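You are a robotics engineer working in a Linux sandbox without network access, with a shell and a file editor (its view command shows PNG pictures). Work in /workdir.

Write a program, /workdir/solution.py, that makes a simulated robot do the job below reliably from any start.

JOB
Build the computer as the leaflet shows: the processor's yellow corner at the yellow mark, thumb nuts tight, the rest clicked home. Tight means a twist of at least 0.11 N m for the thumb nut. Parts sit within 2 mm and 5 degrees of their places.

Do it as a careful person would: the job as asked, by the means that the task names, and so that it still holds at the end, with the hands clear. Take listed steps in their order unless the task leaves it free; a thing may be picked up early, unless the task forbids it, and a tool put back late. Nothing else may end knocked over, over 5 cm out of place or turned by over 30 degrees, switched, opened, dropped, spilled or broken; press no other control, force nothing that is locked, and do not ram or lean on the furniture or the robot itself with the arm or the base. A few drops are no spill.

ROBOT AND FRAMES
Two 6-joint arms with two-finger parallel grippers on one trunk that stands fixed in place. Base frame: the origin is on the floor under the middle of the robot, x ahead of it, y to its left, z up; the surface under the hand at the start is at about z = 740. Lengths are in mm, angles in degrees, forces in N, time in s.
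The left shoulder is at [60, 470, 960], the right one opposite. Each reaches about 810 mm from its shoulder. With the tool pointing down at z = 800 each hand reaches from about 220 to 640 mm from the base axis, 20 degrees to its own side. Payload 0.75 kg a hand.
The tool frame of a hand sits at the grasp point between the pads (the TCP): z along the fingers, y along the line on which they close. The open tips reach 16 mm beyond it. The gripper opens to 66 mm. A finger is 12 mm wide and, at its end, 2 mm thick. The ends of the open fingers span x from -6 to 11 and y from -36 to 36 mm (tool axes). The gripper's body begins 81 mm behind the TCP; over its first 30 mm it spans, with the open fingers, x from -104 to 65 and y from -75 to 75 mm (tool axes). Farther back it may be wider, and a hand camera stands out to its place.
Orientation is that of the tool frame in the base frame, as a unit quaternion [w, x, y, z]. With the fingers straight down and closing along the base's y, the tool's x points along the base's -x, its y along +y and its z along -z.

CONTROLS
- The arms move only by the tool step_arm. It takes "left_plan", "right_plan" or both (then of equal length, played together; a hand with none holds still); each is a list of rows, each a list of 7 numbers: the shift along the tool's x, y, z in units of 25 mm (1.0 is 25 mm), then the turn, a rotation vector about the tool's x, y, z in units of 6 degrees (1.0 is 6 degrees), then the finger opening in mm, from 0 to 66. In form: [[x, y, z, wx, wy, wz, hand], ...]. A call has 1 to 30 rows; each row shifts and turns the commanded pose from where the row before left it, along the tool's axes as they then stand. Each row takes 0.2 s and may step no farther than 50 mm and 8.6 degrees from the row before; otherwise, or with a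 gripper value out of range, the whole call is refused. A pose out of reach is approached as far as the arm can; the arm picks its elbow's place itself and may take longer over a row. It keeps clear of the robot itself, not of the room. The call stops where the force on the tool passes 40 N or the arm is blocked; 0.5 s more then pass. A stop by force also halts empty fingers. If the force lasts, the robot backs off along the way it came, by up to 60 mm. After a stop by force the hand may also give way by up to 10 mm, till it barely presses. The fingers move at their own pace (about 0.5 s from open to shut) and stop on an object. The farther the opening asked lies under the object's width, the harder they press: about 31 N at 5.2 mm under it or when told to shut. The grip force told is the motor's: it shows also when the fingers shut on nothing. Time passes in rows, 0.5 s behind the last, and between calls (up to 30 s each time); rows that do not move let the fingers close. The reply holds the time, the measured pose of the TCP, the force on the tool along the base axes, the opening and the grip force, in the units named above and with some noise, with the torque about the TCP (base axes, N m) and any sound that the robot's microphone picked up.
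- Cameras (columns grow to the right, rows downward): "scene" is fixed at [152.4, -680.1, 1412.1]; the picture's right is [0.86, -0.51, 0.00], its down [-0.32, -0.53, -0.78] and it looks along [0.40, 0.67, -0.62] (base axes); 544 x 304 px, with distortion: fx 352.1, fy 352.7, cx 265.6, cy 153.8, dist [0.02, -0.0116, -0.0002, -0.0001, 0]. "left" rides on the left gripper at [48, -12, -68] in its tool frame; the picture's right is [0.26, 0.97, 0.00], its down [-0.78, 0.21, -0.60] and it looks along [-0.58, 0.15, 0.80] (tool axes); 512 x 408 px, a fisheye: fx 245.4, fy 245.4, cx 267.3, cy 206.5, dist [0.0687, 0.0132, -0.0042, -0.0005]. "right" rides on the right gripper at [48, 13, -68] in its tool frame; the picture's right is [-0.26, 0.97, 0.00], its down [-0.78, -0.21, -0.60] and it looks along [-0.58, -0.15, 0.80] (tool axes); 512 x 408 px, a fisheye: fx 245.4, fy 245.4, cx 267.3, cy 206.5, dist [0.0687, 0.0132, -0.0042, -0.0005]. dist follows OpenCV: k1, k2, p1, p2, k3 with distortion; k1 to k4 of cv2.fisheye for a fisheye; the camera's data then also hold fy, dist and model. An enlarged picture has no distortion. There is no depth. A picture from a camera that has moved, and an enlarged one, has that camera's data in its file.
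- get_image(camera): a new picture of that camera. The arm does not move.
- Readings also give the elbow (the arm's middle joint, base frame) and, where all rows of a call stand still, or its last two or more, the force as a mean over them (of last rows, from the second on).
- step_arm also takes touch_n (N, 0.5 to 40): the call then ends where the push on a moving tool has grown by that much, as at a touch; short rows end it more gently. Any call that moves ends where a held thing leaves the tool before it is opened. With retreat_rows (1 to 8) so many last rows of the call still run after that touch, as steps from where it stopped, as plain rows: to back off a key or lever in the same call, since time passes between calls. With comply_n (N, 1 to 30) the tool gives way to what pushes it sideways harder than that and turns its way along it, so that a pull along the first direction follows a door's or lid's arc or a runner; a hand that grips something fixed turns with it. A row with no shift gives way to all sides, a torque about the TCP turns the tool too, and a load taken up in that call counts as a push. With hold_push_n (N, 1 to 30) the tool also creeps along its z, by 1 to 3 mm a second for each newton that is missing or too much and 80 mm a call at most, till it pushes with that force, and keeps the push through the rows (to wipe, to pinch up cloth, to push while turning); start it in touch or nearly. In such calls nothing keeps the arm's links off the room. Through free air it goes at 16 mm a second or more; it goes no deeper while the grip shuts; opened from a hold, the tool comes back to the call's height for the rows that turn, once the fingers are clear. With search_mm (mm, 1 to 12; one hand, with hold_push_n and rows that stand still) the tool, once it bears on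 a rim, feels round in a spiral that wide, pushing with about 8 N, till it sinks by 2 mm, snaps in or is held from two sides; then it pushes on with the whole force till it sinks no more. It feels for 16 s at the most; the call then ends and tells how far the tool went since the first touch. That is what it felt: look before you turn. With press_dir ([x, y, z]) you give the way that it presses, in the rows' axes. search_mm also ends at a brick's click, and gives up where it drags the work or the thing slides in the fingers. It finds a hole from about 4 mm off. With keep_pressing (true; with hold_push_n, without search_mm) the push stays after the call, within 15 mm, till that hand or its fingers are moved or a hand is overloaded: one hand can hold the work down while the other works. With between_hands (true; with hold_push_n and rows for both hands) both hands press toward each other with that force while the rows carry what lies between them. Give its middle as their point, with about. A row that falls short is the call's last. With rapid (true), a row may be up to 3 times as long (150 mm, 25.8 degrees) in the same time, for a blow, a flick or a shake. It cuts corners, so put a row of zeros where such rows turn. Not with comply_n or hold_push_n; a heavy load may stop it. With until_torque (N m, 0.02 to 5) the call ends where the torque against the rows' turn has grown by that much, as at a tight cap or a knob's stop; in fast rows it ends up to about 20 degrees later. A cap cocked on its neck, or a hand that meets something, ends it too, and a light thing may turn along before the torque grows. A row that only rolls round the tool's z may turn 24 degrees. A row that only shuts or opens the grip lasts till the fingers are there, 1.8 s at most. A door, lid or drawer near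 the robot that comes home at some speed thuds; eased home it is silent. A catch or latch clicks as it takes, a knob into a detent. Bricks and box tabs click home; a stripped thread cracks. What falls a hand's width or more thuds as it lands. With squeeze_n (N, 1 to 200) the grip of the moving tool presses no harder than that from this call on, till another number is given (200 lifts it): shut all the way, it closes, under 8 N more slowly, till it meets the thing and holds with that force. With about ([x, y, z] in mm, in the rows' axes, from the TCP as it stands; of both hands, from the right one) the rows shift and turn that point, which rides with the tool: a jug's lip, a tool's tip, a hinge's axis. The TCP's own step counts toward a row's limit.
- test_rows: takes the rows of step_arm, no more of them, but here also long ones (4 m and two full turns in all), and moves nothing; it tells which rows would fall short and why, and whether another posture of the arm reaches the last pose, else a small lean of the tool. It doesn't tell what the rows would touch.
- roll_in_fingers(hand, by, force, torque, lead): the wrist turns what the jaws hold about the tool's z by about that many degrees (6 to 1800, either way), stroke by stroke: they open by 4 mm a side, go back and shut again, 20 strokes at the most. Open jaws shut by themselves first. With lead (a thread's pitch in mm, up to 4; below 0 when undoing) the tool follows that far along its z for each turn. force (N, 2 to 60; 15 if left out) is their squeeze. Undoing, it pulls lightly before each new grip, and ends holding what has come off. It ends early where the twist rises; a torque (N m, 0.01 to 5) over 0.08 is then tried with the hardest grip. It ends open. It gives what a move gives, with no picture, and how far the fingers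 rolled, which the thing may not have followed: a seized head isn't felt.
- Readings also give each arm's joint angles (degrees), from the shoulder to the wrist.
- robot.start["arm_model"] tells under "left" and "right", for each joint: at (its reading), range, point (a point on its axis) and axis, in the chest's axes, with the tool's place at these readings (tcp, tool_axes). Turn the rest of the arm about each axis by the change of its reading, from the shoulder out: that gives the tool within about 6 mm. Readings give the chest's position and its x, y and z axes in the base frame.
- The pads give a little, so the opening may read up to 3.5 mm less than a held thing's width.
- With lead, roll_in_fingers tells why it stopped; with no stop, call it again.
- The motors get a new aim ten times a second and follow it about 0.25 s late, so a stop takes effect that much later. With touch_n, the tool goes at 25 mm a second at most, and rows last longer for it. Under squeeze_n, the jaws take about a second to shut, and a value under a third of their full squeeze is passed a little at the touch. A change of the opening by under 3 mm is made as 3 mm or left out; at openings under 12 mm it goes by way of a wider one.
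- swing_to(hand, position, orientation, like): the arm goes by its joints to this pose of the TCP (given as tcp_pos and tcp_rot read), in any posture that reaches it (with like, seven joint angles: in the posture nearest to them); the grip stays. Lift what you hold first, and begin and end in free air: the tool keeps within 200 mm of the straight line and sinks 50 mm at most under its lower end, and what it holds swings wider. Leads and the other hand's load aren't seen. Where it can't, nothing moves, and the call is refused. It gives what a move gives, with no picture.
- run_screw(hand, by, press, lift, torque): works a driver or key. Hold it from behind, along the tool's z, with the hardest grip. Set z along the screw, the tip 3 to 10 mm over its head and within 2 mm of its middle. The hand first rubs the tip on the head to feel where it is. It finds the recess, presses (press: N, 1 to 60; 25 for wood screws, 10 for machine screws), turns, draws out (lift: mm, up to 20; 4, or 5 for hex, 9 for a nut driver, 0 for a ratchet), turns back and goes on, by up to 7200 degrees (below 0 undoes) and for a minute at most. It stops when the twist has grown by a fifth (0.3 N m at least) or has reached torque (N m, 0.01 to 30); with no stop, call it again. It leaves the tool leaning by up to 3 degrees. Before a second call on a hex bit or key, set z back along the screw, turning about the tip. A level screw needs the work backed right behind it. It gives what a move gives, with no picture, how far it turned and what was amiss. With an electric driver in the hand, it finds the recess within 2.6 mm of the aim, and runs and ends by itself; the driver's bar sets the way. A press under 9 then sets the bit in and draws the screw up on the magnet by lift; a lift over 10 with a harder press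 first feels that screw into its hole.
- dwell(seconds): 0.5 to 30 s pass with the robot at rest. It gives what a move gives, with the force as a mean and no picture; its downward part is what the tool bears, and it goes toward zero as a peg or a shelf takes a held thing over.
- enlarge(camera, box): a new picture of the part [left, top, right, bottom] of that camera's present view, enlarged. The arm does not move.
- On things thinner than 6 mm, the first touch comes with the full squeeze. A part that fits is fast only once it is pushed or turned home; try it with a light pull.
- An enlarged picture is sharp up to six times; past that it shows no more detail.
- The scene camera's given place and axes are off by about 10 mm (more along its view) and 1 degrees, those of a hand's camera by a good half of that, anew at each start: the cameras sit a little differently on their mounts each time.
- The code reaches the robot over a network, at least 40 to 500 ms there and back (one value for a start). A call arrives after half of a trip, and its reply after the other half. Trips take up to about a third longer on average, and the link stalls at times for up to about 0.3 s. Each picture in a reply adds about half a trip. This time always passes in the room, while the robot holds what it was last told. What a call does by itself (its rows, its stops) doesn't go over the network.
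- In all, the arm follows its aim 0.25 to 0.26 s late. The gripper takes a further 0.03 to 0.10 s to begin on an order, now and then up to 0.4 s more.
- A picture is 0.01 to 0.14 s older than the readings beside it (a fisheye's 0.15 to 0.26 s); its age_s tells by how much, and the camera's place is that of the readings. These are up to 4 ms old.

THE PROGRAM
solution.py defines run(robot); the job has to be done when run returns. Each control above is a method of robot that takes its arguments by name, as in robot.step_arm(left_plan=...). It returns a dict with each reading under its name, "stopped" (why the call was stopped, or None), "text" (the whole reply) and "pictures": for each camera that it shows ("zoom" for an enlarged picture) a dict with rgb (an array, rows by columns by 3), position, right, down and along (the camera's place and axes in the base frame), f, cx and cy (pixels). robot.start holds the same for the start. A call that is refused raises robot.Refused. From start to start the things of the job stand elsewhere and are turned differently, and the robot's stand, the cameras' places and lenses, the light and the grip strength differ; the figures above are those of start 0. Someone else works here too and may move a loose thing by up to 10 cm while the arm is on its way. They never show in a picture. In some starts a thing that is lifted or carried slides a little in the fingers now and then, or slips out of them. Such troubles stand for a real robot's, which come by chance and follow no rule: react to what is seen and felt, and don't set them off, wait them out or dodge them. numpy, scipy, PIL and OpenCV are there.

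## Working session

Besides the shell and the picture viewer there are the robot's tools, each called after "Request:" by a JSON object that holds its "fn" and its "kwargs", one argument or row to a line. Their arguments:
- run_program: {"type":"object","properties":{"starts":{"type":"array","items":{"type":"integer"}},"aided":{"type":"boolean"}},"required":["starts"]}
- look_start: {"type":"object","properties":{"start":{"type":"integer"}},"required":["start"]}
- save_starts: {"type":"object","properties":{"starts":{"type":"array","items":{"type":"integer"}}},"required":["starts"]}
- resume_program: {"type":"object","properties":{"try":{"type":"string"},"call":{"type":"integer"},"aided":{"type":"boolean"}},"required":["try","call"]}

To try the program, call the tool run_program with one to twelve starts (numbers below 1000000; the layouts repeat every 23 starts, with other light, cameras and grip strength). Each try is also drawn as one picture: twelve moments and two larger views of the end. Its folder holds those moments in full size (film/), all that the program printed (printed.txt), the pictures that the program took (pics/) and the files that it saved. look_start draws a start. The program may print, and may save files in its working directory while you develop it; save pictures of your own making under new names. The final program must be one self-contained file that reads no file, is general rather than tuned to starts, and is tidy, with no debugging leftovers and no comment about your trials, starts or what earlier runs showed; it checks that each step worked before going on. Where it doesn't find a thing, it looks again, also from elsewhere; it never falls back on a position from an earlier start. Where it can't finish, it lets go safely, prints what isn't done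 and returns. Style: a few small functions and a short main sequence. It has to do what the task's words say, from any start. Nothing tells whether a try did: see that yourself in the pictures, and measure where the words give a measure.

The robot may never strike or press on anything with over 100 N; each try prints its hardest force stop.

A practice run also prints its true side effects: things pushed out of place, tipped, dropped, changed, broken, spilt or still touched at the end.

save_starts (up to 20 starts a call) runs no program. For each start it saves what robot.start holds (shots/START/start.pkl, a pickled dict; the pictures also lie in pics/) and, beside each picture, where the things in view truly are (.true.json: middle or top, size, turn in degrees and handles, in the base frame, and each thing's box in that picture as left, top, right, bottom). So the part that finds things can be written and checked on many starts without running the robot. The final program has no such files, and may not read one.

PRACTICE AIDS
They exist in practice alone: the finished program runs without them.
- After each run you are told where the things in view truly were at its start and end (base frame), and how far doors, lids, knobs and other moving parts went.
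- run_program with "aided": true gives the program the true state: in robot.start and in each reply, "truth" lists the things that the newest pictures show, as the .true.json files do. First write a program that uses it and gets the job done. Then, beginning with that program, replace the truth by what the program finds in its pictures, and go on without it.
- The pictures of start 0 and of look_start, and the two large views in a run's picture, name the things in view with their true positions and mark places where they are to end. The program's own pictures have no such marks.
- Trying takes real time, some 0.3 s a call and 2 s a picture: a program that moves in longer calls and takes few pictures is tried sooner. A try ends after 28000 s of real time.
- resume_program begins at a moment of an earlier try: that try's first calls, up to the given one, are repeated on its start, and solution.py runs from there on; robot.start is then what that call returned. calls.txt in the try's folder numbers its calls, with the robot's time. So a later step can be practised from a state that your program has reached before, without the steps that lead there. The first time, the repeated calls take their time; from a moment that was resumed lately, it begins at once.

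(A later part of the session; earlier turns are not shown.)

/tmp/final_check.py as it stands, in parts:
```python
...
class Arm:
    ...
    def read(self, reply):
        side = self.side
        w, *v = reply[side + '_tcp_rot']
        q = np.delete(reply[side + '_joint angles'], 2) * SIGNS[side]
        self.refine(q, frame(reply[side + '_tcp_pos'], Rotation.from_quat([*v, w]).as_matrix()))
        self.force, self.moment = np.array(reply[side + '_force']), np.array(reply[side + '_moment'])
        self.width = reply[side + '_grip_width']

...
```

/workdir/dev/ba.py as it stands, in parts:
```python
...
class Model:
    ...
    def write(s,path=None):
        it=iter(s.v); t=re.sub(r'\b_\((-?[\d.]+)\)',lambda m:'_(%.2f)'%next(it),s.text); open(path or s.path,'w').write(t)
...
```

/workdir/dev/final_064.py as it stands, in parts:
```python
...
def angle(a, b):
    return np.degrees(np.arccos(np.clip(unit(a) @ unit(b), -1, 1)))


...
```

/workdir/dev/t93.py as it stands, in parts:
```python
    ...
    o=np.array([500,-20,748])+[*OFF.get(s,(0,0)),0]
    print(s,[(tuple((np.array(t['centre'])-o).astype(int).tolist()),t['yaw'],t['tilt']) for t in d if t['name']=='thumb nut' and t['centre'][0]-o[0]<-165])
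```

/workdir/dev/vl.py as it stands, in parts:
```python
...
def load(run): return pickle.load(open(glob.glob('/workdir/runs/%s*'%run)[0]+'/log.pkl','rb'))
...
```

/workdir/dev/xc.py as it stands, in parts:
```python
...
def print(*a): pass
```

View /workdir/v/b.png

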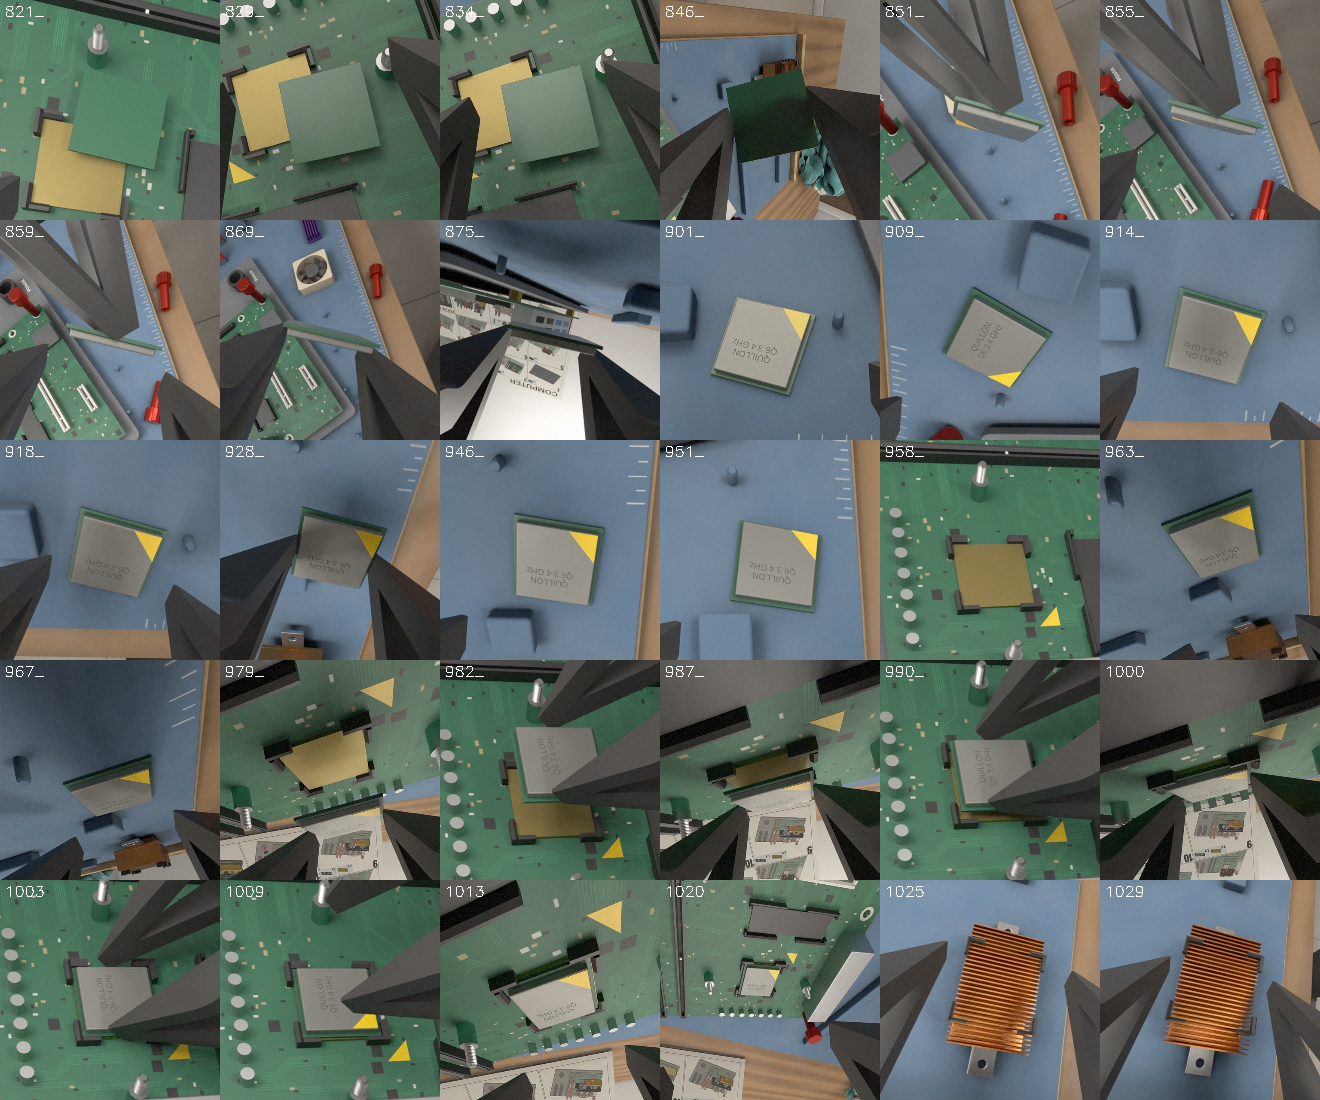

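View /workdir/v/a.png

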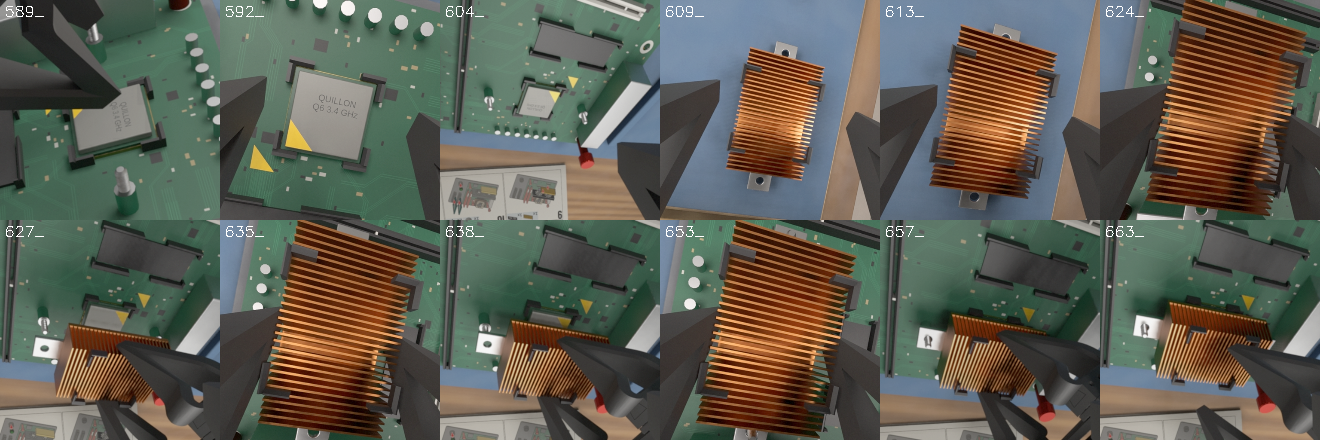

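```bash
cd /workdir; grep -n "torque\|moment\|TIGHT\|twist" solution.py | head -40; echo; sed -n '400,412p' runs/065_start1013/calls.txt | cut -c1-220; echo; grep -c . runs/065_start1013/calls.txt; awk '{print $0}' runs/065_start1013/calls.txt | grep -i "roll" | head -5 | cut -c1-250
```

```text
51:def twist(d):
56:def untwist(T):
327:        moves = [self.shot.project(apply(base @ twist(0.05 * d), local)) for d in np.eye(6)]
373:        return self.base @ twist(self.change) @ inv(self.base)
412:        base = self.base @ twist(self.change)
421:        self.change = untwist(twist(self.change) @ twist(d))
757:EYES = {'left': twist([47.7, -12.2, -68.2, -31.1, -24.05, 72.35]), 'right': twist([47.7, 12.7, -68.3, -25.72, -33.42, 100.78])}
801:        self.force, self.moment = np.array(reply[side + '_force']), np.array(reply[side + '_moment'])
943:                d = untwist(inv(forward(self.side, a)) @ forward(self.side, b))
1148:        move = base @ twist(slide @ np.linalg.solve(doubt + 4 * fit.doubt, fit.change)) @ inv(base)
1199:        part.pose = base @ twist(gain @ fit.change) @ inv(base) @ part.pose
2076:    """Go back round a nut with open fingers and turn it through a sweep; tells the twist, or None if they slip on it."""
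2091:    return arm.moment[2]
2119:            torque = stroke(arm, [shifted(tool, max(0, height) * Z) for tool in sweep], len(stiff) < 2)
2120:            height -= PITCH * STRIDE * (len(sweep) - 1) / 360 * (0.2 if torque is None else 1)
2121:            stiff.append(torque is None or height < 0.5 and torque > 0.17 + 0.008 * height)
2122:            if torque is not None:

400 810.9 s enlarge
401 811.1 s get_image
402 815.8 s step_arm
403 817.8 s step_arm
404 820.3 s step_arm
405 821.4 s dwell
406 821.5 s enlarge
407 821.8 s get_image
408 823.6 s dwell
409 823.8 s enlarge
410 824.1 s get_image
411 827.1 s step_arm
412 828.0 s swing_to

1761
```

```bash
cd /workdir; sed -n '2070,2185p' solution.py; sed -n '2370,2411p' solution.py
```

```text
    if len(best[2]) < 3:
        raise Trouble('no hand can turn the thumb nut')
    return best[1:]


def stroke(arm, sweep, careful):
    """Go back round a nut with open fingers and turn it through a sweep; tells the twist, or None if they slip on it."""
    now = np.argmin([np.linalg.norm(gap(tool, arm.tool)[3:]) for tool in sweep])
    back = [arm.solve(tool) for tool in sweep[now::-1]]
    arm.follow(back + back[-1:], opening=32)
    arm.regain()
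    if careful or np.linalg.norm(arm.miss(sweep[0], PINCH)) > 2.5:
        arm.settle(sweep[0], within=(1, 1.5, 2))
    try:
        arm.follow([arm.solve(shifted(tool, -Z)) for tool in sweep + sweep[-1:]], False, opening=0)
    except Slip:
        arm.grip(32)
        arm.regain()
        return None
    if arm.width < 10 or np.linalg.norm(arm.miss(sweep[-1], PINCH)) > 12:
        raise Trouble('the thumb nut is not on its stud')
    return arm.moment[2]


def straddle(scene, nut, seat, height):
    """Bring open fingers round the head of a nut that has so far to go down its stud; tells the hand and its sweep."""
    bottom = shifted(nut.like(scene.goal(seat)), -RUN * Z)
    nut.pose = shifted(bottom, height * Z)
    arm, sweep = plan_strokes(scene, nut, bottom)
    arm.opening = 32
    travel(scene, arm, shifted(sweep[len(sweep) // 2], 30 * Z))
    scene.look(arm, nut.middle, 35, host=scene.named(seat.host)[0])
    arm.move(shifted(sweep[len(sweep) // 2], height * Z), 5)
    return arm, sweep


def screw(scene, nut, seat, height):
    """Turn a nut down its stud, stroke by stroke, until it has twice been too stiff for the fingers, and two strokes more.

    The strokes can make the plate creep, so the hand draws back for a fresh look when their ends wander.
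    """
    stiff = []

    def loose():
        return height > -6 and sum(stiff[-10:-2]) < 2

    while loose():
        (arm, sweep), ends = straddle(scene, nut, seat, max(0, height)), []
        while loose() and (not ends or np.linalg.norm(ends[-1] - ends[0]) < 4):
            torque = stroke(arm, [shifted(tool, max(0, height) * Z) for tool in sweep], len(stiff) < 2)
            height -= PITCH * STRIDE * (len(sweep) - 1) / 360 * (0.2 if torque is None else 1)
            stiff.append(torque is None or height < 0.5 and torque > 0.17 + 0.008 * height)
            if torque is not None:
                ends.append(apply(arm.tool, PINCH)[:2])
        arm.grip(32)
        arm.move(shifted(arm.tool, 30 * Z), 6)
        scene.track_build(scene.other(arm), 3)
    return arm, sum(stiff[-10:]) > 1, height


# ---------------------------------------------------------------- drawing the plate within reach

RUB_RADIUS, LEEWAY = 130, 38
# The stages of the build: their steps, and how far the plate may be from its first place meanwhile.
STAGES = (STEPS[1:9], 100), (STEPS[9:], LEEWAY)


def strayed(pose):
    return np.linalg.norm(apply(pose, PLATE.middle) - PLATE.middle)


def plate_poses(scene, limit):
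    """The poses within a distance from its first place to which the plate can slide without meeting anything."""
    plate = scene.parts[0]
    points = np.vstack([FIXTURES] + [apply(part.pose, part.kind.skin) for part in scene.parts if part.seen and not part.fitted])
    points = points[(points[:, 2] < 30) & (np.abs(points[:, 1] - 25) < 250)]
    poses = [turned(frame((x, y, 0)), Z * turn, PLATE.middle + [x, y, 0])
             for turn, x, y in product(range(-6, 19, 6), range(-44, 1, 4), range(-34, 77, 10))]
    return [pose for pose in poses if strayed(pose) <= limit
            and all(PLATE.distance(apply(inv(between(plate.pose, pose, share)), points), 4).min() > 3 for share in (1, 0.6))]


def handle_costs(scene, pose):
    """What it costs to draw the plate to a pose with each hand and grasp: the pull has to turn it as wanted."""
    plate, grips = scene.parts[0], scene.parts[0].kind.usual
    shift, turn = apply(pose, PLATE.middle) - plate.middle, np.radians(gap(pose, plate.pose)[5])
    levers = (plate.pose @ grips.tools @ [*PINCH, 1])[:, :3] - plate.middle
    way = np.hypot(np.linalg.norm(shift), RUB_RADIUS * turn) + 1e-6
    awry = (RUB_RADIUS ** 2 * turn - np.cross(levers, shift)[:, 2]) / way
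    knob = np.array([grasp.width > 20 for grasp in grips.grasps])
    rolls = knob * (0.3 + 3 * (1 - ((plate.pose @ grips.tools)[:, :3, 1] @ unit(shift)) ** 2))
    return np.array([(reach_cost(arm, plate.pose @ grips.tools) + reach_cost(arm, pose @ grips.tools)) / 2
                     + (awry / 40) ** 2 + rolls + np.linalg.norm(shift) / 150 + abs(turn) * 2 for arm in scene.arms])


def prospects(scene, steps, poses):
    """What some steps will cost with the plate at each of some poses."""
    plate, before, total = scene.parts[0], {}, 0
    for seat in steps:
        part = next(part for part in scene.named(seat.name) if not part.fitted and part not in before)
        kind, grips, rooms, ends = part.kind, part.kind.usual, Rooms(scene, part), part.kind.alike(scene.goal(seat))
        if kind.turns is ANY_TURN:
            ends, fetch = ends[:1], 0
        else:
            fetch = np.minimum(Stop(scene, part, grips).full_costs(), grips.costs + (5 if kind.rest is None else 1.5))[:, None]
        tools = ends[:, None] @ grips.tools
        tables = [fetch + np.array([reach_cost(arm, pose @ inv(plate.pose) @ tools.reshape(-1, 4, 4), seat.force / 10)
                                    .reshape(len(ends), -1) for arm in scene.arms]) for pose in poses]
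        costs = np.minimum(cheapest(tables, lambda a, e, g: rooms(a, ends[e], grips.grasps[g]), 9)[0], 9)
        total = total + costs + np.maximum(costs - 3, 0)
        before[part], part.pose = part.pose, ends[0]
    for part, pose in before.items():
        part.pose = pose
    return total


def look_round(scene):
    """Check each camera's place on its hand against several backgrounds, and see where the parts are."""
    for arm in scene.arms:
        before = arm.eye
        scene.calibrate_eye(arm, tour(scene, arm))
        if np.linalg.norm(gap(arm.eye, before)[:3]) > 2:
            arm.doubt = FIRST_DOUBT
    take_stock(scene, survey(scene))


def teeters(scene, nut):
    """Whether a nut leans on the mat's edge by no more than the rim of its tip."""
    near = nut.seen and nut.rolls and nut.middle[0] < MAT_EDGE - 5 and study(scene, nut)
    return near and nut.pose[0, 3] < MAT_EDGE and nut.pose[2, 2] < -0.02


def save_nut(scene, nut):
    """Move a nut that is about to roll off the table onto the mat."""
    if scene.holder(nut) or teeters(scene, nut):
        start, spots = Stop(scene, nut, nut.kind.every), [spot for spot in free_spots(scene, nut) if spot[0, 3] < -130]
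        carry = min((Carry(scene, start, spot) for spot in spots[:20]), key=lambda option: option.cost)
        if carry.cost < np.inf:
            pick(scene, carry.arm, nut, carry.grasp)
            set_down(scene, carry.arm, carry.end)
        elif scene.holder(nut):
            put_away(scene, scene.holder(nut))


def do_step(scene, index):
    """Do one of the leaflet's steps, with the plate within reach."""
    bring_within_reach(scene, STEPS[index])
    return attempt(scene, fit_part, STEPS[index], choose(scene, STEPS[index:]))


def run(robot):
    scene, done = Scene(robot), 0
    begin(scene)
    if attempt(scene, look_round) and all(attempt(scene, save_nut, nut) for nut in scene.named('thumb nut')):
        while done < len(STEPS) and do_step(scene, done):
            done += 1
    let_go(scene)
    print('Not fitted: ' + ', '.join(seat.name for seat in STEPS[done:]) if STEPS[done:] else 'The computer is built.')
```

```bash
cd /workdir; python - <<'E'
c=[l.split() for l in open('runs/065_start1013/calls.txt')]
i=0
while i<len(c):
    j=i
    while j<len(c) and c[j][3]=='step_arm': j+=1
    if j-i>25:
        print('run',c[i][0],c[j-1][0],'tail',[(x[0],round(float(x[1])-float(y[1]),1),x[3]) for x,y in zip(c[j-8:j+2],c[j-9:j+1])])
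    i=max(j,i+1)
E
sed -n '755,935p' solution.py; grep -n "^PINCH\|STRIDE =" solution.py
```

```text
run 118 145 tail [('138', 0.9, 'step_arm'), ('139', 0.8, 'step_arm'), ('140', 0.8, 'step_arm'), ('141', 0.8, 'step_arm'), ('142', 0.9, 'step_arm'), ('143', 0.8, 'step_arm'), ('144', 0.8, 'step_arm'), ('145', 1.6, 'step_arm'), ('146', 1.2, 'dwell'), ('147', 0.1, 'get_image')]
run 1257 1285 tail [('1278', 1.0, 'step_arm'), ('1279', 1.0, 'step_arm'), ('1280', 1.1, 'step_arm'), ('1281', 1.0, 'step_arm'), ('1282', 1.4, 'step_arm'), ('1283', 1.0, 'step_arm'), ('1284', 2.3, 'step_arm'), ('1285', 3.0, 'step_arm'), ('1286', 0.8, 'swing_to'), ('1287', 2.6, 'step_arm')]
KIT_AT = np.array([500.0, -20, 748])
STIFFNESS = np.array([1050, 3800, 4500, 700, 1200, 400])
EYES = {'left': twist([47.7, -12.2, -68.2, -31.1, -24.05, 72.35]), 'right': twist([47.7, 12.7, -68.3, -25.72, -33.42, 100.78])}
OPEN = 66
# The errors of an arm's readings: joint offsets, flex of shoulder and elbow, place of the base, play in the joints.
OFFSET, FLEX, BASE, PLAY = slice(0, 6), slice(6, 8), slice(8, 11), slice(11, 17)
PLAY_SIZE = np.array([0.08, 0.08, 0.08, 0.15, 0.15, 0.15])
FIRST_DOUBT = np.diag(np.r_[1.5, 1.2, 1.5, 2.5, 2.5, 2.5, 1, 1, 15, 15, 1, PLAY_SIZE] ** 2)
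HAND_BALLS = np.array([(0, 0, -196, 38), (0, 0, -150, 49), (-85, 0, -114, 38), (54, 0, -86, 22),
                       *[(0, s * y, z, r) for s in (1, -1) for y, z, r in ((46, -88, 44), (31, -47, 42), (30, 0, 27))]])
PLATFORM, PEDESTAL = np.array([162, 823]), np.array([90, 903])
CLOUD = np.vstack([np.zeros(3), np.random.default_rng(0).normal(size=(2000, 3))])
RADII, LINKS_ONLY = np.r_[np.full(7, 50), np.full(7, 42), HAND_BALLS[:, 3]], slice(16)


class Trouble(Exception):
    """A step did not go as it should."""


class Refusal(Trouble):
    """The robot would not make a move."""


class Slip(Trouble):
    """What the fingers grip has slid in them."""


class Arm:
    """One arm: its readings, the joint angles it is told, and what pictures have taught about its errors."""

    def __init__(self, robot, side):
        self.robot, self.side, self.eye = robot, side, EYES[side]
        self.errors = np.r_[np.zeros(8), -KIT_AT, np.zeros(6)]
        self.doubt, self.edges = FIRST_DOUBT, np.zeros((2, 6))
        self.opening, self.held, self.grasp, self.clicked, self.located = OPEN, None, None, False, False
        self.meeting, self.mishaps = False, []
        self.q = None
        self.read(robot.start)
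        self.aim = self.q + self.slack(self.q).mean(0)
        self.sample = robot.start['pictures'][side]

    def read(self, reply):
        side = self.side
        w, *v = reply[side + '_tcp_rot']
        q = np.delete(reply[side + '_joint angles'], 2) * SIGNS[side]
        self.refine(q, frame(reply[side + '_tcp_pos'], Rotation.from_quat([*v, w]).as_matrix()))
        self.force, self.moment = np.array(reply[side + '_force']), np.array(reply[side + '_moment'])
        self.width = reply[side + '_grip_width']

    def refine(self, q, tool):
        """Take in joint readings, sharpened by the finer reading of the tool's pose."""
        J = jacobian(self.side, q)
        q = q + np.linalg.solve(J.T @ J + 2 * np.eye(6), J.T @ gap(tool, forward(self.side, q)))
        if self.q is not None:
            keep = np.ones(17)
            keep[PLAY] = np.exp(-np.abs(q - self.q) / 6 - 0.05)
            self.errors, self.doubt = self.errors * keep, self.doubt * np.outer(keep, keep)
            self.doubt[PLAY, PLAY] += np.diag((1 - keep[PLAY] ** 2) * PLAY_SIZE ** 2)
        self.q = q

    def levers(self, q):
        """The lever (m) that a weight at the tool has on each joint."""
        return -np.degrees(jacobian(self.side, q)[2]) / 1000

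    def joint_errors(self, q):
        """The matrix that turns the errors into angles at the joints."""
        M = np.zeros((6, 17))
        M[:, OFFSET] = M[:, PLAY] = np.eye(6)
        M[1:3, FLEX] = np.diag(self.levers(q)[1:3] - [0.5, 0.3])
        return M

    def true(self, q):
        return shifted(forward(self.side, q + self.joint_errors(q) @ self.errors), self.errors[BASE])

    @property
    def tool(self):
        return self.true(self.q)

    @property
    def shoulder(self):
        return SHOULDER[self.side] + self.errors[BASE]

    @property
    def berth(self):
        """The pose at which the hand is out of the way."""
        side = np.sign(SHOULDER[self.side][1])
        return frame(self.shoulder + [230, -60 * side, 20], aimed(-15 * side, 0))

    def solve(self, T, near=None):
        """The joint readings at which the tool truly stands at T."""
        q = inverse(self.side, shifted(T, -self.errors[BASE]), near)
        return q - self.joint_errors(q) @ self.errors

    def margin(self, T):
        """How many degrees the tightest joint has to spare at one or many poses; nearness to the robot counts too."""
        T = shifted(T, -self.errors[BASE])
        q = bent_down(self.side, T)
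        stretched, q = q[..., 2] < LOWEST[2], q - self.errors[OFFSET]
        spare = np.minimum(np.minimum(q - LOWEST, HIGHEST - q).min(-1), q[..., 4] - 8)
        return np.where(stretched, -99.0, np.minimum(spare, self.clearance(T) / 2.5 - 5))

    def clearance(self, T):
        """The room between the hand, at poses in the base frame, and the robot's platform or the arm's pedestal."""
        balls = HAND_BALLS[:, :3] @ T[..., :3, :3].swapaxes(-1, -2) + T[..., None, :3, 3]
        out = np.linalg.norm(balls[..., :2] - SHOULDER[self.side][:2], axis=-1)
        beyond = np.array([balls[..., ::2] - PLATFORM, np.stack([out, balls[..., 2]], -1) - PEDESTAL])
        return (np.linalg.norm(np.maximum(beyond, 0), axis=-1) - HAND_BALLS[:, 3]).min((0, -1))

    def dread(self, T):
        """A price on one or many poses that are like those at which this hand has met with trouble."""
        return sum(1.2 * np.exp(-((T[..., :3, 3] - at[:3, 3]) ** 2).sum(-1) / 60 ** 2
                                - (3 - (T[..., :3, :3] * at[:3, :3]).sum((-1, -2))) / 0.12) for at in self.mishaps)

    def sensitivity(self, lever=(0, 0, 0)):
        """How the errors shift and turn the tool, or a point that lies so far from it."""
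        H = jacobian(self.side, self.q) @ self.joint_errors(self.q)
        H[:3] += np.cross(np.radians(H[3:].T), lever).T
        H[:3, BASE] = np.eye(3)
        return H

    def learn(self, tool, doubt):
        """Kalman update from a sighting of the tool's true pose."""
        H = self.sensitivity()
        gain = self.doubt @ H.T @ np.linalg.inv(H @ self.doubt @ H.T + doubt)
        self.errors = self.errors + gain @ gap(tool, self.tool)
        self.doubt = self.doubt - gain @ H @ self.doubt

    def bodies(self, q=None):
        tool = self.tool if q is None else self.true(q)
        return [Body(shape, tool @ frame(Y * s * self.width / 2)) for shape, s in zip(FINGERS, (1, -1))] + [Body(PALM, tool)]

    def balls(self, q):
        """The middles of the balls that cover the arm."""
        frames = chain(self.side, q + self.joint_errors(q) @ self.errors)
        shoulder, elbow, wrist = (frames[k][:3, 3] for k in (0, 2, 3))
        return np.vstack([np.linspace(shoulder, elbow, 7), np.linspace(elbow, wrist, 7),
                          apply(frames[-1], HAND_BALLS[:, :3])]) + self.errors[BASE]

    def slack(self, q):
        """How far the command must lead each joint to move it down and up its scale, against weight and friction."""
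        lever = self.levers(q)
        sag = -lever * [0, 2.35, 1.4, 3.5, 3, 0]
        if self.held:
            sag = sag + self.bear(apply(inv(self.grasp.pose), self.held.shape.middle), self.held.kind.weight * Z, q)
        friction = np.array([0.25, 0.21 + abs(lever[1]), 0.35, 0.15, 0.17, 0.3])
        return np.array([sag - friction, sag + friction]) + self.edges

    def call(self, control, **arguments):
        """Work a control, and take in the readings, the sound of a catch, and the loss of a held part."""
        try:
            reply = getattr(self.robot, control)(**arguments)
        except self.robot.Refused as refusal:
            raise Refusal('the %s arm refused: %s' % (self.side, refusal))
        self.read(reply)
        for line in reply['text'].splitlines():
            if line.startswith('heard') and ('snap' in line or 'pop' in line):
                self.clicked = line.rfind('snap') > line.rfind('pop')
        if reply['stopped'] or 'out of reach' in reply['text']:
            self.aim = self.q + self.slack(self.q).mean(0)
        if part := self.held:
            part.pose = part.carried = self.tool @ inv(self.grasp.pose)
            if self.width < 0.6 * self.grasp.width - 2:
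                self.held, part.pose = None, part.rested if np.hypot(*gap(part.pose, part.rested)[:2]) < 50 else part.pose
                raise Trouble('the %s slipped out of the fingers' % part.kind.name)
        if reply['stopped']:
            raise (Slip if 'left the tool' in reply['stopped'] else Trouble)('the %s arm %s' % (self.side, reply['stopped']))

    def swing(self, aim):
        T = forward(self.side, aim)
        *v, w = Rotation.from_matrix(T[:3, :3]).as_quat()
        self.call('swing_to', hand=self.side, position=T[:3, 3].tolist(), orientation=[w, *v],
                  like=np.insert(aim * SIGNS[self.side], 2, 0).tolist())
        self.aim, self.edges = aim, 0.6 * self.edges

    def regain(self):
        """Make the command what it is thought to be, where the arm stands; close to the robot that may be refused."""
        with suppress(Refusal):
            self.swing(self.q + self.slack(self.q).mean(0))

    def send(self, aims, **options):
        """Play commanded joint angles as rows."""
524:PINCH = np.array([2.8, 0, 10])
```

```bash
cd /workdir; python - <<'E'
import re
for s in (1013,1018,1021):
    c=[l.split() for l in open('runs/065_start%d/calls.txt'%s)]
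    t=''.join({'step_arm':'s','swing_to':'w','dwell':'d','enlarge':'e','get_image':'g'}.get(x[3],'?') for x in c)
    for m in re.finditer(r'(?:s{1,6}w){8,}s*',t):
        e=m.end(); print(s,c[m.start()][0],c[e-1][0],t[e-14:e+6],[round(float(c[k][1])-float(c[k-1][1]),1) for k in range(e-8,e)])
E
sed -n '935,1010p' solution.py
```

```text
1013 252 319 wsssssswsswsssdgdegd [6.8, 0.8, 6.7, 6.7, 0.8, 6.7, 1.0, 2.2]
1013 417 492 swsswsswsswsssdgdegd [5.9, 0.8, 5.8, 5.9, 0.8, 5.8, 1.1, 2.2]
1013 719 754 sswsswsssssssswsswss [0.8, 0.9, 0.8, 0.8, 0.8, 0.9, 4.7, 4.9]
1013 756 816 sswsswsssssssswsswss [0.8, 0.8, 0.8, 1.1, 0.8, 0.8, 4.6, 4.7]
1013 984 1047 swsswsswsswsssdgdegd [6.2, 0.9, 6.2, 6.3, 0.9, 6.3, 0.8, 2.2]
1018 285 353 swsswsssswssssdgdegd [0.9, 6.5, 6.8, 1.0, 1.1, 6.6, 1.2, 2.3]
1018 440 532 swsswsswsswsssdgdegd [5.9, 1.0, 5.8, 5.6, 1.0, 5.7, 1.1, 2.4]
1018 754 847 sswsswsssssssswsswss [1.0, 1.1, 0.9, 1.0, 0.9, 1.1, 5.3, 5.5]
1018 969 1028 swsswsswsswsssdgswsd [6.6, 0.9, 6.6, 6.6, 0.9, 6.6, 1.1, 2.4]
1021 359 415 swsswsswsswsssdgdegd [6.7, 0.8, 5.8, 6.6, 0.8, 5.8, 2.0, 2.2]
1021 508 594 swsswsswsswsssdgdegd [5.7, 0.7, 5.6, 5.6, 0.8, 5.6, 1.0, 2.2]
1021 819 920 swsswsswsswsssdgdegd [4.6, 0.8, 4.5, 4.6, 0.8, 5.0, 1.0, 2.2]
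1021 1019 1092 swsswsswsswsssdgdegd [6.3, 0.8, 6.4, 6.1, 0.8, 6.2, 1.6, 2.2]
        """Play commanded joint angles as rows."""
        rows, last = [], self.aim
        for aim in aims:
            aim = np.clip(aim, LOWEST - [4, 3, 8, 9, 4, 4], HIGHEST + [4, 0.9, 6, 9, 5, 4])
            d = gap(forward(self.side, aim), forward(self.side, last))
            count = int(max(np.linalg.norm(d[:3]) / 42, np.linalg.norm(d[3:]) / 7.5, np.abs(aim - last).max() / 12)) + 1
            steps = np.linspace(last, aim, count + 1)
            for a, b in zip(steps, steps[1:]):
                d = untwist(inv(forward(self.side, a)) @ forward(self.side, b))
                rows.append((b, [*(d / [25, 25, 25, 6, 6, 6]).round(6).tolist(), float(self.opening)]))
            last = aim
        for start in range(0, len(rows), 30):
            some = rows[start:start + 30]
            self.aim = some[-1][0]
            self.call('step_arm', **{self.side + '_plan': [row for _, row in some]}, **options)

    def follow(self, path, free=True, opening=None, **options):
        """Move through joint readings, leading each joint by its slack; in free air, learn that slack."""
        lead, last, aims, heading_ = self.aim - self.q, self.q, [], np.zeros(6)
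        if opening is not None:
            self.opening, aims = opening, [self.aim]
        for q in path:
            lead = np.clip(lead + 10 * (q - last), *self.slack(q))
            heading_ = np.clip(heading_ + q - last, -0.3, 0.3)
            aims.append(q + lead)
            last = q
        before = self.q
        self.send(aims, **options)
        if free:
            self.learn_slack(heading_ * (np.abs(self.q - before) > 0.15))

    def learn_slack(self, moved):
        beyond = self.aim - self.q - self.slack(self.q)
        at_edge = [(moved < -0.1) | (beyond[0] < 0), (moved > 0.1) | (beyond[1] > 0)]
        self.edges = np.clip(self.edges + 0.35 * beyond * at_edge, -0.8, 0.8)
        self.edges[:, 3:] = self.edges[:, 3:].mean(0)

    def line(self, start, goal, pace):
        """Joint readings along a straight line, `pace` mm apart and closer toward the end."""
        d = gap(goal, start)
        count = int(max(np.linalg.norm(d[:3]), 4 * np.linalg.norm(d[3:])) / pace) + 1
        shares = np.r_[np.arange(1, count) / count, 1 - 0.4 / count, 1 - 0.12 / count, 1]
        path = [self.q]
        for share in shares:
            path.append(self.solve(between(start, goal, share), path[-1]))
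        return path[1:]

    def move(self, goal, pace=10, free=True):
        self.follow(self.line(self.tool, goal, pace), free)

    def nudge(self, goal, point, free=True):
        """Bring a point of the tool to its goal by a pure shift of the command, which leaves the wrist calm."""
        tool, J = self.tool, jacobian(self.side, self.q)
        J[:3] += np.cross(np.radians(J[3:].T), tool[:3, :3] @ point).T
        miss = np.r_[apply(goal, point) - apply(tool, point), gap(goal, tool)[3:]]
        band, per_mm = self.slack(self.q), np.linalg.inv(jacobian(self.side, self.aim))[:, :3]
        shift, before = np.zeros(3), self.q
        for size in (5, 2, 0.7, 0.25):
            shifts = shift + size * CLOUD
            lead = np.clip(self.aim - self.q, *band) + shifts @ per_mm.T
            left = miss - (lead - np.clip(lead, *band)) @ J.T
            shift = shifts[(((left / [0.3, 0.3, 1, 1, 1, 1]) ** 2).sum(1) + (shifts ** 2).sum(1) / 150).argmin()]
        self.send([inverse(self.side, shifted(forward(self.side, self.aim), shift), self.aim)])
        if free:
            self.learn_slack(self.q - before)

    def miss(self, goal, point):
        return apply(goal, point) - apply(self.tool, point)

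    def settle(self, goal, point=PINCH, within=(0.6, 1.5, 0.9), tries=6):
        """Correct the tool until a point of it is close enough to its goal: sideways, in height and in angle."""
        for _ in range(tries):
            miss, askew = self.miss(goal, point), np.abs(gap(goal, self.tool)[3:]).max()
            if askew > within[2] or miss[2] > within[1] or np.linalg.norm(miss) > 5:
                self.follow([self.solve(goal, self.q)] * 2)
            elif np.hypot(*miss[:2]) > within[0] or miss[2] < -within[1]:
```

```bash
cd /workdir; cmp solution.py dev/final_064.py && cat > solution.py <<'E'
"""Temporary probe: twist a finished nut further and compare the torque with its true angle."""
import numpy as np
from scipy.spatial.transform import Rotation
def run(robot):
    r=robot.start
    side=min(('left','right'),key=lambda s:abs(r[s+'_grip_width']-32))
    w,*v=r[side+'_tcp_rot']; axis=Rotation.from_quat([*v,w]).as_matrix().T@[0,0,-1.]
    at=np.array(r[side+'_tcp_pos'])
    def turn(deg,n,hand):
        return robot.step_arm(**{side+'_plan':[[0,0,0,*(axis*deg/6).tolist(),hand]]*n},about=[2.8,0,10])
    def nut():
        out=[]
        for cam in ('left','right'):
            out+=[t for t in robot.get_image(camera=cam).get('truth',[]) if 'nut' in str(t)]
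        key=lambda t:np.linalg.norm(np.array(t.get('middle',t.get('top')))[:2]-at[:2])
        t=min(out,key=key)
        return {k:t[k] for k in t if k in('middle','top') or 'turn' in k}
    print(side,r[side+'_grip_width'],nut())
    turn(-3,12,32); free=[turn(3,1,32)[side+'_moment'][2] for _ in range(12)]
    turn(-3,12,32); turn(0,1,0); print('gripped',nut())
    got=[]
    for k in range(12):
        try: r=turn(3,1,0)
        except robot.Refused as e: print(e); break
        got.append(round(r[side+'_moment'][2]-free[k],3))
        if k%4==3 or r['stopped']: print(k,r['stopped'],r[side+'_grip_width'],nut())
        if r['stopped']: break
    print('free',free); print('beyond friction',got)
    turn(0,1,32); print('end',nut())
E
echo ok
```

```text
ok
```

Request:
{"fn": "resume_program", "kwargs": {
  "try": "065_start1013",
  "call": 318,
  "aided": true
}}

```text
start 1013: the program crashed; ended at 694 s after 2 calls; force stops 0; side effects: none; picture: runs/066_start1013/film.png
truly, at the start (base frame, mm): green motherboard middle [550.0, 270.0, 775.0], turned -90.0 degrees; processor middle [385.0, 190.0, 760.0], turned -90.0 degrees; copper cooler middle [385.0, 310.0, 766.0], turned -90.0 degrees; thumb nut middle [380.0, 115.0, 769.0], turned -90.0 degrees; thumb nut middle [407.0, 62.0, 756.0], turned -94.0 degrees; thumb nut middle [316.0, -3.0, 753.0], turned -134.0 degrees; thumb nut middle [380.0, -41.0, 769.0], turned -90.0 degrees; cooler fan middle [380.0, -110.0, 755.0], turned -90.0 degrees; purple heat sink middle [365.0, -205.0, 755.0], turned -90.0 degrees; memory stick middle [590.0, -215.0, 768.0], turned -90.0 degrees; memory stick middle [590.0, -260.0, 768.0], turned -90.0 degrees; graphics card middle [480.0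, -338.0, 787.0], turned -90.0 degrees; sound card middle [415.0, -341.0, 780.0], turned -90.0 degrees; teal drive middle [610.0, -320.0, 798.0], turned -90.0 degrees; teal drive middle [610.0, -380.0, 798.0], turned -90.0 degrees; green power button middle [360.0, -310.0, 761.0], turned -90.0 degrees
truly, at the end (base frame, mm): green motherboard middle [527.0, 52.0, 781.0], turned -90.0 degrees; processor middle [385.0, 190.0, 760.0], turned -90.0 degrees; copper cooler middle [385.0, 310.0, 766.0], turned -90.0 degrees; thumb nut middle [380.0, 115.0, 769.0], turned -90.0 degrees; thumb nut middle [405.0, 62.0, 756.0], turned -161.0 degrees; thumb nut middle [315.0, -4.0, 752.0], turned -104.0 degrees; thumb nut middle [437.0, -38.0, 789.0], turned -149.0 degrees; cooler fan middle [380.0, -110.0, 755.0], turned -90.0 degrees; purple heat sink middle [365.0, -205.0, 755.0], turned -90.0 degrees; memory stick middle [590.0, -215.0, 768.0], turned -90.0 degrees; memory stick middle [590.0, -260.0, 768.0], turned -90.0 degrees; graphics card middle [480.0, -337.0, 787.0], turned -90.0 degrees; sound card middle [415.0, -341.0, 780.0], turned -90.0 degrees; teal drive middle [610.0, -320.0, 798.0], turned -90.0 degrees; teal drive middle [610.0, -380.0, 798.0], turned -90.0 degrees; green power button middle [360.0, -310.0, 761.0], turned -90.0 degrees
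Traceback (most recent call last):
  File "solution.py", line 18, in run
    print(side,r[side+'_grip_width'],nut())
                                     ~~~^^
  File "solution.py", line 16, in nut
    t=min(out,key=key)
  File "solution.py", line 15, in <lambda>
    key=lambda t:np.linalg.norm(np.array(t.get('middle',t.get('top')))[:2]-at[:2])
                                ~~~~~~~~~~~~~~~~~~~~~~~~~~~~~~~~~~~~~~^^^^
IndexError: too many indices for array: array is 0-dimensional, but 1 were indexed
```

```bash
cd /workdir; f=$(ls shots/*/pics/*scene.true.json | head -1); python -c "
import json,sys
j=json.load(open('$f')); j=j if isinstance(j,list) else j.get('things',j)
print([t for t in j if 'nut' in str(t)][:2])"; grep -n "truth" dev/*.py dev/src/*.py 2>/dev/null | head -8
```

```text
[{'name': 'thumb nut', 'centre': [380.0, 115.0, 769.0], 'size': [18.0, 18.0, 43.0], 'yaw': -90.0, 'tilt': 0, 'foot_top_z': [748.0, 791.0], 'box': [188, 155, 195, 169]}, {'name': 'thumb nut', 'centre': [405.0, 44.0, 756.0], 'size': [18.0, 18.0, 43.0], 'yaw': -73.0, 'tilt': 84, 'foot_top_z': [745.0, 767.0], 'box': [203, 170, 217, 182]}]
dev/h.py:7:    def __init__(s, robot, n): s._r=robot; s.n=n; s.start=robot.start; s.Refused=robot.Refused; s.last=robot.start; s.t=0; s.truth={}
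dev/h.py:17:            if 'truth' in r: s.truth=r['truth']
dev/t37.py:2:def truth_of(n):
dev/t37.py:18:    sc,shots=old('025_start%d'%n); T=truth_of(n); t=time.time(); out=[]
dev/t38.py:5:    sc,shots=old('025_start%d'%n); T=truth_of(n)
dev/x15.py:2:def nut_truth(arm,at):
dev/x15.py:4:    c=[t for t in r['truth'] if 'nut' in t['name']]
dev/x15.py:11:    say('STROKE',t,None if t is None else t+np.cross(lever,arm.force)[2]/1000,nut_truth(arm,apply(sweep[0],PINCH)),np.linalg.norm(arm.miss(sweep[-1],PINCH)))
```

```bash
cd /workdir; python - <<'E'
s=open('solution.py').read()
s=s.replace("np.array(t.get('middle',t.get('top')))","np.array(t['centre'])").replace("if 'nut' in str(t)]","if 'nut' in t['name']]").replace("return {k:t[k] for k in t if k in('middle','top') or 'turn' in k}","return t['centre'],t['yaw']")
open('solution.py','w').write(s)
E
```

```text
(no output)
```

Request:
{"fn": "resume_program", "kwargs": {
  "try": "065_start1013",
  "call": 318,
  "aided": true
}}

```text
start 1013: the program ran to its end; ended at 724 s after 40 calls; force stops 0; side effects: none; picture: runs/067_start1013/film.png
truly, at the start (base frame, mm): green motherboard middle [550.0, 270.0, 775.0], turned -90.0 degrees; processor middle [385.0, 190.0, 760.0], turned -90.0 degrees; copper cooler middle [385.0, 310.0, 766.0], turned -90.0 degrees; thumb nut middle [380.0, 115.0, 769.0], turned -90.0 degrees; thumb nut middle [407.0, 62.0, 756.0], turned -94.0 degrees; thumb nut middle [316.0, -3.0, 753.0], turned -134.0 degrees; thumb nut middle [380.0, -41.0, 769.0], turned -90.0 degrees; cooler fan middle [380.0, -110.0, 755.0], turned -90.0 degrees; purple heat sink middle [365.0, -205.0, 755.0], turned -90.0 degrees; memory stick middle [590.0, -215.0, 768.0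], turned -90.0 degrees; memory stick middle [590.0, -260.0, 768.0], turned -90.0 degrees; graphics card middle [480.0, -338.0, 787.0], turned -90.0 degrees; sound card middle [415.0, -341.0, 780.0], turned -90.0 degrees; teal drive middle [610.0, -320.0, 798.0], turned -90.0 degrees; teal drive middle [610.0, -380.0, 798.0], turned -90.0 degrees; green power button middle [360.0, -310.0, 761.0], turned -90.0 degrees
truly, at the end (base frame, mm): green motherboard middle [527.0, 52.0, 781.0], turned -90.0 degrees; processor middle [385.0, 190.0, 760.0], turned -90.0 degrees; copper cooler middle [385.0, 310.0, 766.0], turned -90.0 degrees; thumb nut middle [380.0, 115.0, 769.0], turned -90.0 degrees; thumb nut middle [405.0, 62.0, 756.0], turned -161.0 degrees; thumb nut middle [315.0, -3.0, 752.0], turned -104.0 degrees; thumb nut middle [438.0, -39.0, 789.0], turned -151.0 degrees; cooler fan middle [380.0, -110.0, 755.0], turned -90.0 degrees; purple heat sink middle [365.0, -205.0, 755.0], turned -90.0 degrees; memory stick middle [590.0, -215.0, 768.0], turned -90.0 degrees; memory stick middle [590.0, -260.0, 768.0], turned -90.0 degrees; graphics card middle [480.0, -337.0, 787.0], turned -90.0 degrees; sound card middle [415.0, -341.0, 780.0], turned -90.0 degrees; teal drive middle [610.0, -320.0, 798.0], turned -90.0 degrees; teal drive middle [610.0, -380.0, 798.0], turned -90.0 degrees; green power button middle [360.0, -310.0, 761.0], turned -90.0 degrees
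right 32.3 ([437.0, -38.0, 789.0], -149.0)
gripped ([438.0, -39.0, 789.0], -149.0)
3 None 16.5 ([438.0, -39.0, 789.0], -150.0)
7 None 16.2 ([438.0, -39.0, 789.0], -150.0)
11 None 16.2 ([438.0, -39.0, 789.0], -151.0)
free [0.03, 0.02, 0.05, 0.04, 0.03, 0.01, 0.08, 0.01, 0.0, 0.03, 0.03, 0.05]
beyond friction [0.26, 0.22, 0.17, 0.15, 0.15, 0.14, 0.01, 0.13, 0.21, 0.22, 0.18, 0.2]
end ([438.0, -39.0, 789.0], -151.0)
```

Request:
{"fn": "resume_program", "kwargs": {
  "try": "065_start1013",
  "call": 1046,
  "aided": true
}}

```text
start 1013: the program ran to its end; ended at 2320 s after 40 calls; force stops 0; side effects: none; picture: runs/068_start1013/film.png
truly, at the start (base frame, mm): green motherboard middle [550.0, 270.0, 775.0], turned -90.0 degrees; processor middle [385.0, 190.0, 760.0], turned -90.0 degrees; copper cooler middle [385.0, 310.0, 766.0], turned -90.0 degrees; thumb nut middle [380.0, 115.0, 769.0], turned -90.0 degrees; thumb nut middle [407.0, 62.0, 756.0], turned -94.0 degrees; thumb nut middle [316.0, -3.0, 753.0], turned -134.0 degrees; thumb nut middle [380.0, -41.0, 769.0], turned -90.0 degrees; cooler fan middle [380.0, -110.0, 755.0], turned -90.0 degrees; purple heat sink middle [365.0, -205.0, 755.0], turned -90.0 degrees; memory stick middle [590.0, -215.0, 768.0], turned -90.0 degrees; memory stick middle [590.0, -260.0, 768.0], turned -90.0 degrees; graphics card middle [480.0, -338.0, 787.0], turned -90.0 degrees; sound card middle [415.0, -341.0, 780.0], turned -90.0 degrees; teal drive middle [610.0, -320.0, 798.0], turned -90.0 degrees; teal drive middle [610.0, -380.0, 798.0], turned -90.0 degrees; green power button middle [360.0, -310.0, 761.0], turned -90.0 degrees
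truly, at the end (base frame, mm): green motherboard middle [527.0, 53.0, 781.0], turned -90.0 degrees; copper cooler middle [568.0, 66.0, 793.0], turned -89.0 degrees; thumb nut middle [616.0, 144.0, 789.0], turned -162.0 degrees; thumb nut middle [447.0, 214.0, 756.0], turned -27.0 degrees; thumb nut middle [569.0, 13.0, 804.0], turned 148.0 degrees; thumb nut middle [437.0, -38.0, 789.0], turned -148.0 degrees; cooler fan middle [381.0, -110.0, 755.0], turned -90.0 degrees; purple heat sink middle [366.0, -205.0, 755.0], turned -90.0 degrees; memory stick middle [591.0, -216.0, 768.0], turned -90.0 degrees; memory stick middle [591.0, -261.0, 768.0], turned -90.0 degrees; graphics card middle [481.0, -338.0, 787.0], turned -90.0 degrees; sound card middle [416.0, -341.0, 780.0], turned -90.0 degrees; teal drive middle [611.0, -321.0, 798.0], turned -90.0 degrees; teal drive middle [611.0, -381.0, 798.0], turned -90.0 degrees; green power button middle [361.0, -310.0, 761.0], turned -90.0 degrees; computer frame middle [527.0, 13.0, 764.0], turned -89.0 degrees
left 32.0 ([616.0, 144.0, 789.0], -162.0)
gripped ([616.0, 144.0, 789.0], -162.0)
3 None 0.0 ([616.0, 144.0, 789.0], -162.0)
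7 None 0.0 ([616.0, 144.0, 789.0], -162.0)
11 None 0.0 ([616.0, 144.0, 789.0], -162.0)
free [0.0, 0.02, 0.04, 0.04, 0.03, 0.0, 0.01, -0.01, 0.0, 0.03, 0.03, 0.01]
beyond friction [0.04, 0.01, 0.0, -0.02, -0.03, 0.05, 0.01, 0.06, 0.05, -0.01, 0.02, 0.04]
end ([616.0, 144.0, 789.0], -162.0)
```

Request:
{"fn": "resume_program", "kwargs": {
  "try": "065_start1021",
  "call": 919,
  "aided": true
}}

```text
start 1021: the program ran to its end; ended at 1965 s after 40 calls; force stops 0; side effects: none; picture: runs/069_start1021/film.png
truly, at the start (base frame, mm): green motherboard middle [600.0, 270.0, 775.0], turned -90.0 degrees; processor middle [435.0, 190.0, 760.0], turned -90.0 degrees; copper cooler middle [435.0, 310.0, 766.0], turned -90.0 degrees; thumb nut middle [362.0, 136.0, 752.0], turned 162.0 degrees; thumb nut middle [358.0, 85.0, 752.0], turned 179.0 degrees; thumb nut middle [354.0, 19.0, 752.0], turned -169.0 degrees; thumb nut middle [364.0, -127.0, 751.0], turned -113.0 degrees; cooler fan middle [430.0, -110.0, 755.0], turned -90.0 degrees; purple heat sink middle [415.0, -205.0, 755.0], turned -90.0 degrees; memory stick middle [640.0, -215.0, 768.0], turned -90.0 degrees; memory stick middle [640.0, -260.0, 768.0], turned -90.0 degrees; graphics card middle [530.0, -338.0, 787.0], turned -90.0 degrees; sound card middle [465.0, -341.0, 780.0], turned -90.0 degrees; teal drive middle [660.0, -320.0, 798.0], turned -90.0 degrees; teal drive middle [660.0, -380.0, 798.0], turned -90.0 degrees; green power button middle [410.0, -310.0, 761.0], turned -90.0 degrees
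truly, at the end (base frame, mm): green motherboard middle [548.0, 72.0, 781.0], turned -84.0 degrees; copper cooler middle [589.0, 89.0, 793.0], turned -84.0 degrees; thumb nut middle [594.0, 37.0, 804.0], turned 104.0 degrees; thumb nut middle [352.0, 21.0, 751.0], turned 124.0 degrees; thumb nut middle [469.0, -27.0, 789.0], turned 107.0 degrees; cooler fan middle [428.0, -110.0, 755.0], turned -86.0 degrees; purple heat sink middle [416.0, -205.0, 755.0], turned -90.0 degrees; memory stick middle [641.0, -215.0, 768.0], turned -90.0 degrees; memory stick middle [641.0, -260.0, 768.0], turned -90.0 degrees; graphics card middle [531.0, -338.0, 787.0], turned -90.0 degrees; sound card middle [466.0, -341.0, 780.0], turned -90.0 degrees; teal drive middle [661.0, -320.0, 798.0], turned -90.0 degrees; teal drive middle [661.0, -380.0, 798.0], turned -90.0 degrees; green power button middle [411.0, -310.0, 761.0], turned -90.0 degrees; computer frame middle [553.0, 32.0, 764.0], turned -84.0 degrees; blue project board middle [551.0, -20.0, 752.0], turned -90.0 degrees
left 32.4 ([595.0, 37.0, 804.0], 106.0)
gripped ([595.0, 37.0, 804.0], 106.0)
3 None 16.4 ([594.0, 37.0, 804.0], 106.0)
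7 None 16.2 ([594.0, 37.0, 804.0], 105.0)
11 None 16.4 ([594.0, 37.0, 804.0], 104.0)
free [-0.05, -0.02, 0.03, 0.04, 0.03, 0.03, 0.01, 0.0, 0.03, 0.01, 0.01, 0.07]
beyond friction [0.22, 0.12, -0.06, 0.04, 0.12, 0.21, 0.3, 0.31, 0.24, 0.22, 0.2, 0.17]
end ([594.0, 37.0, 804.0], 104.0)
```

```bash
cd /workdir; cp solution.py dev/probe_nut.py; cp dev/final_064.py solution.py; cmp solution.py runs/065_start1013/solution.py && echo restored
```

```text
restored
```

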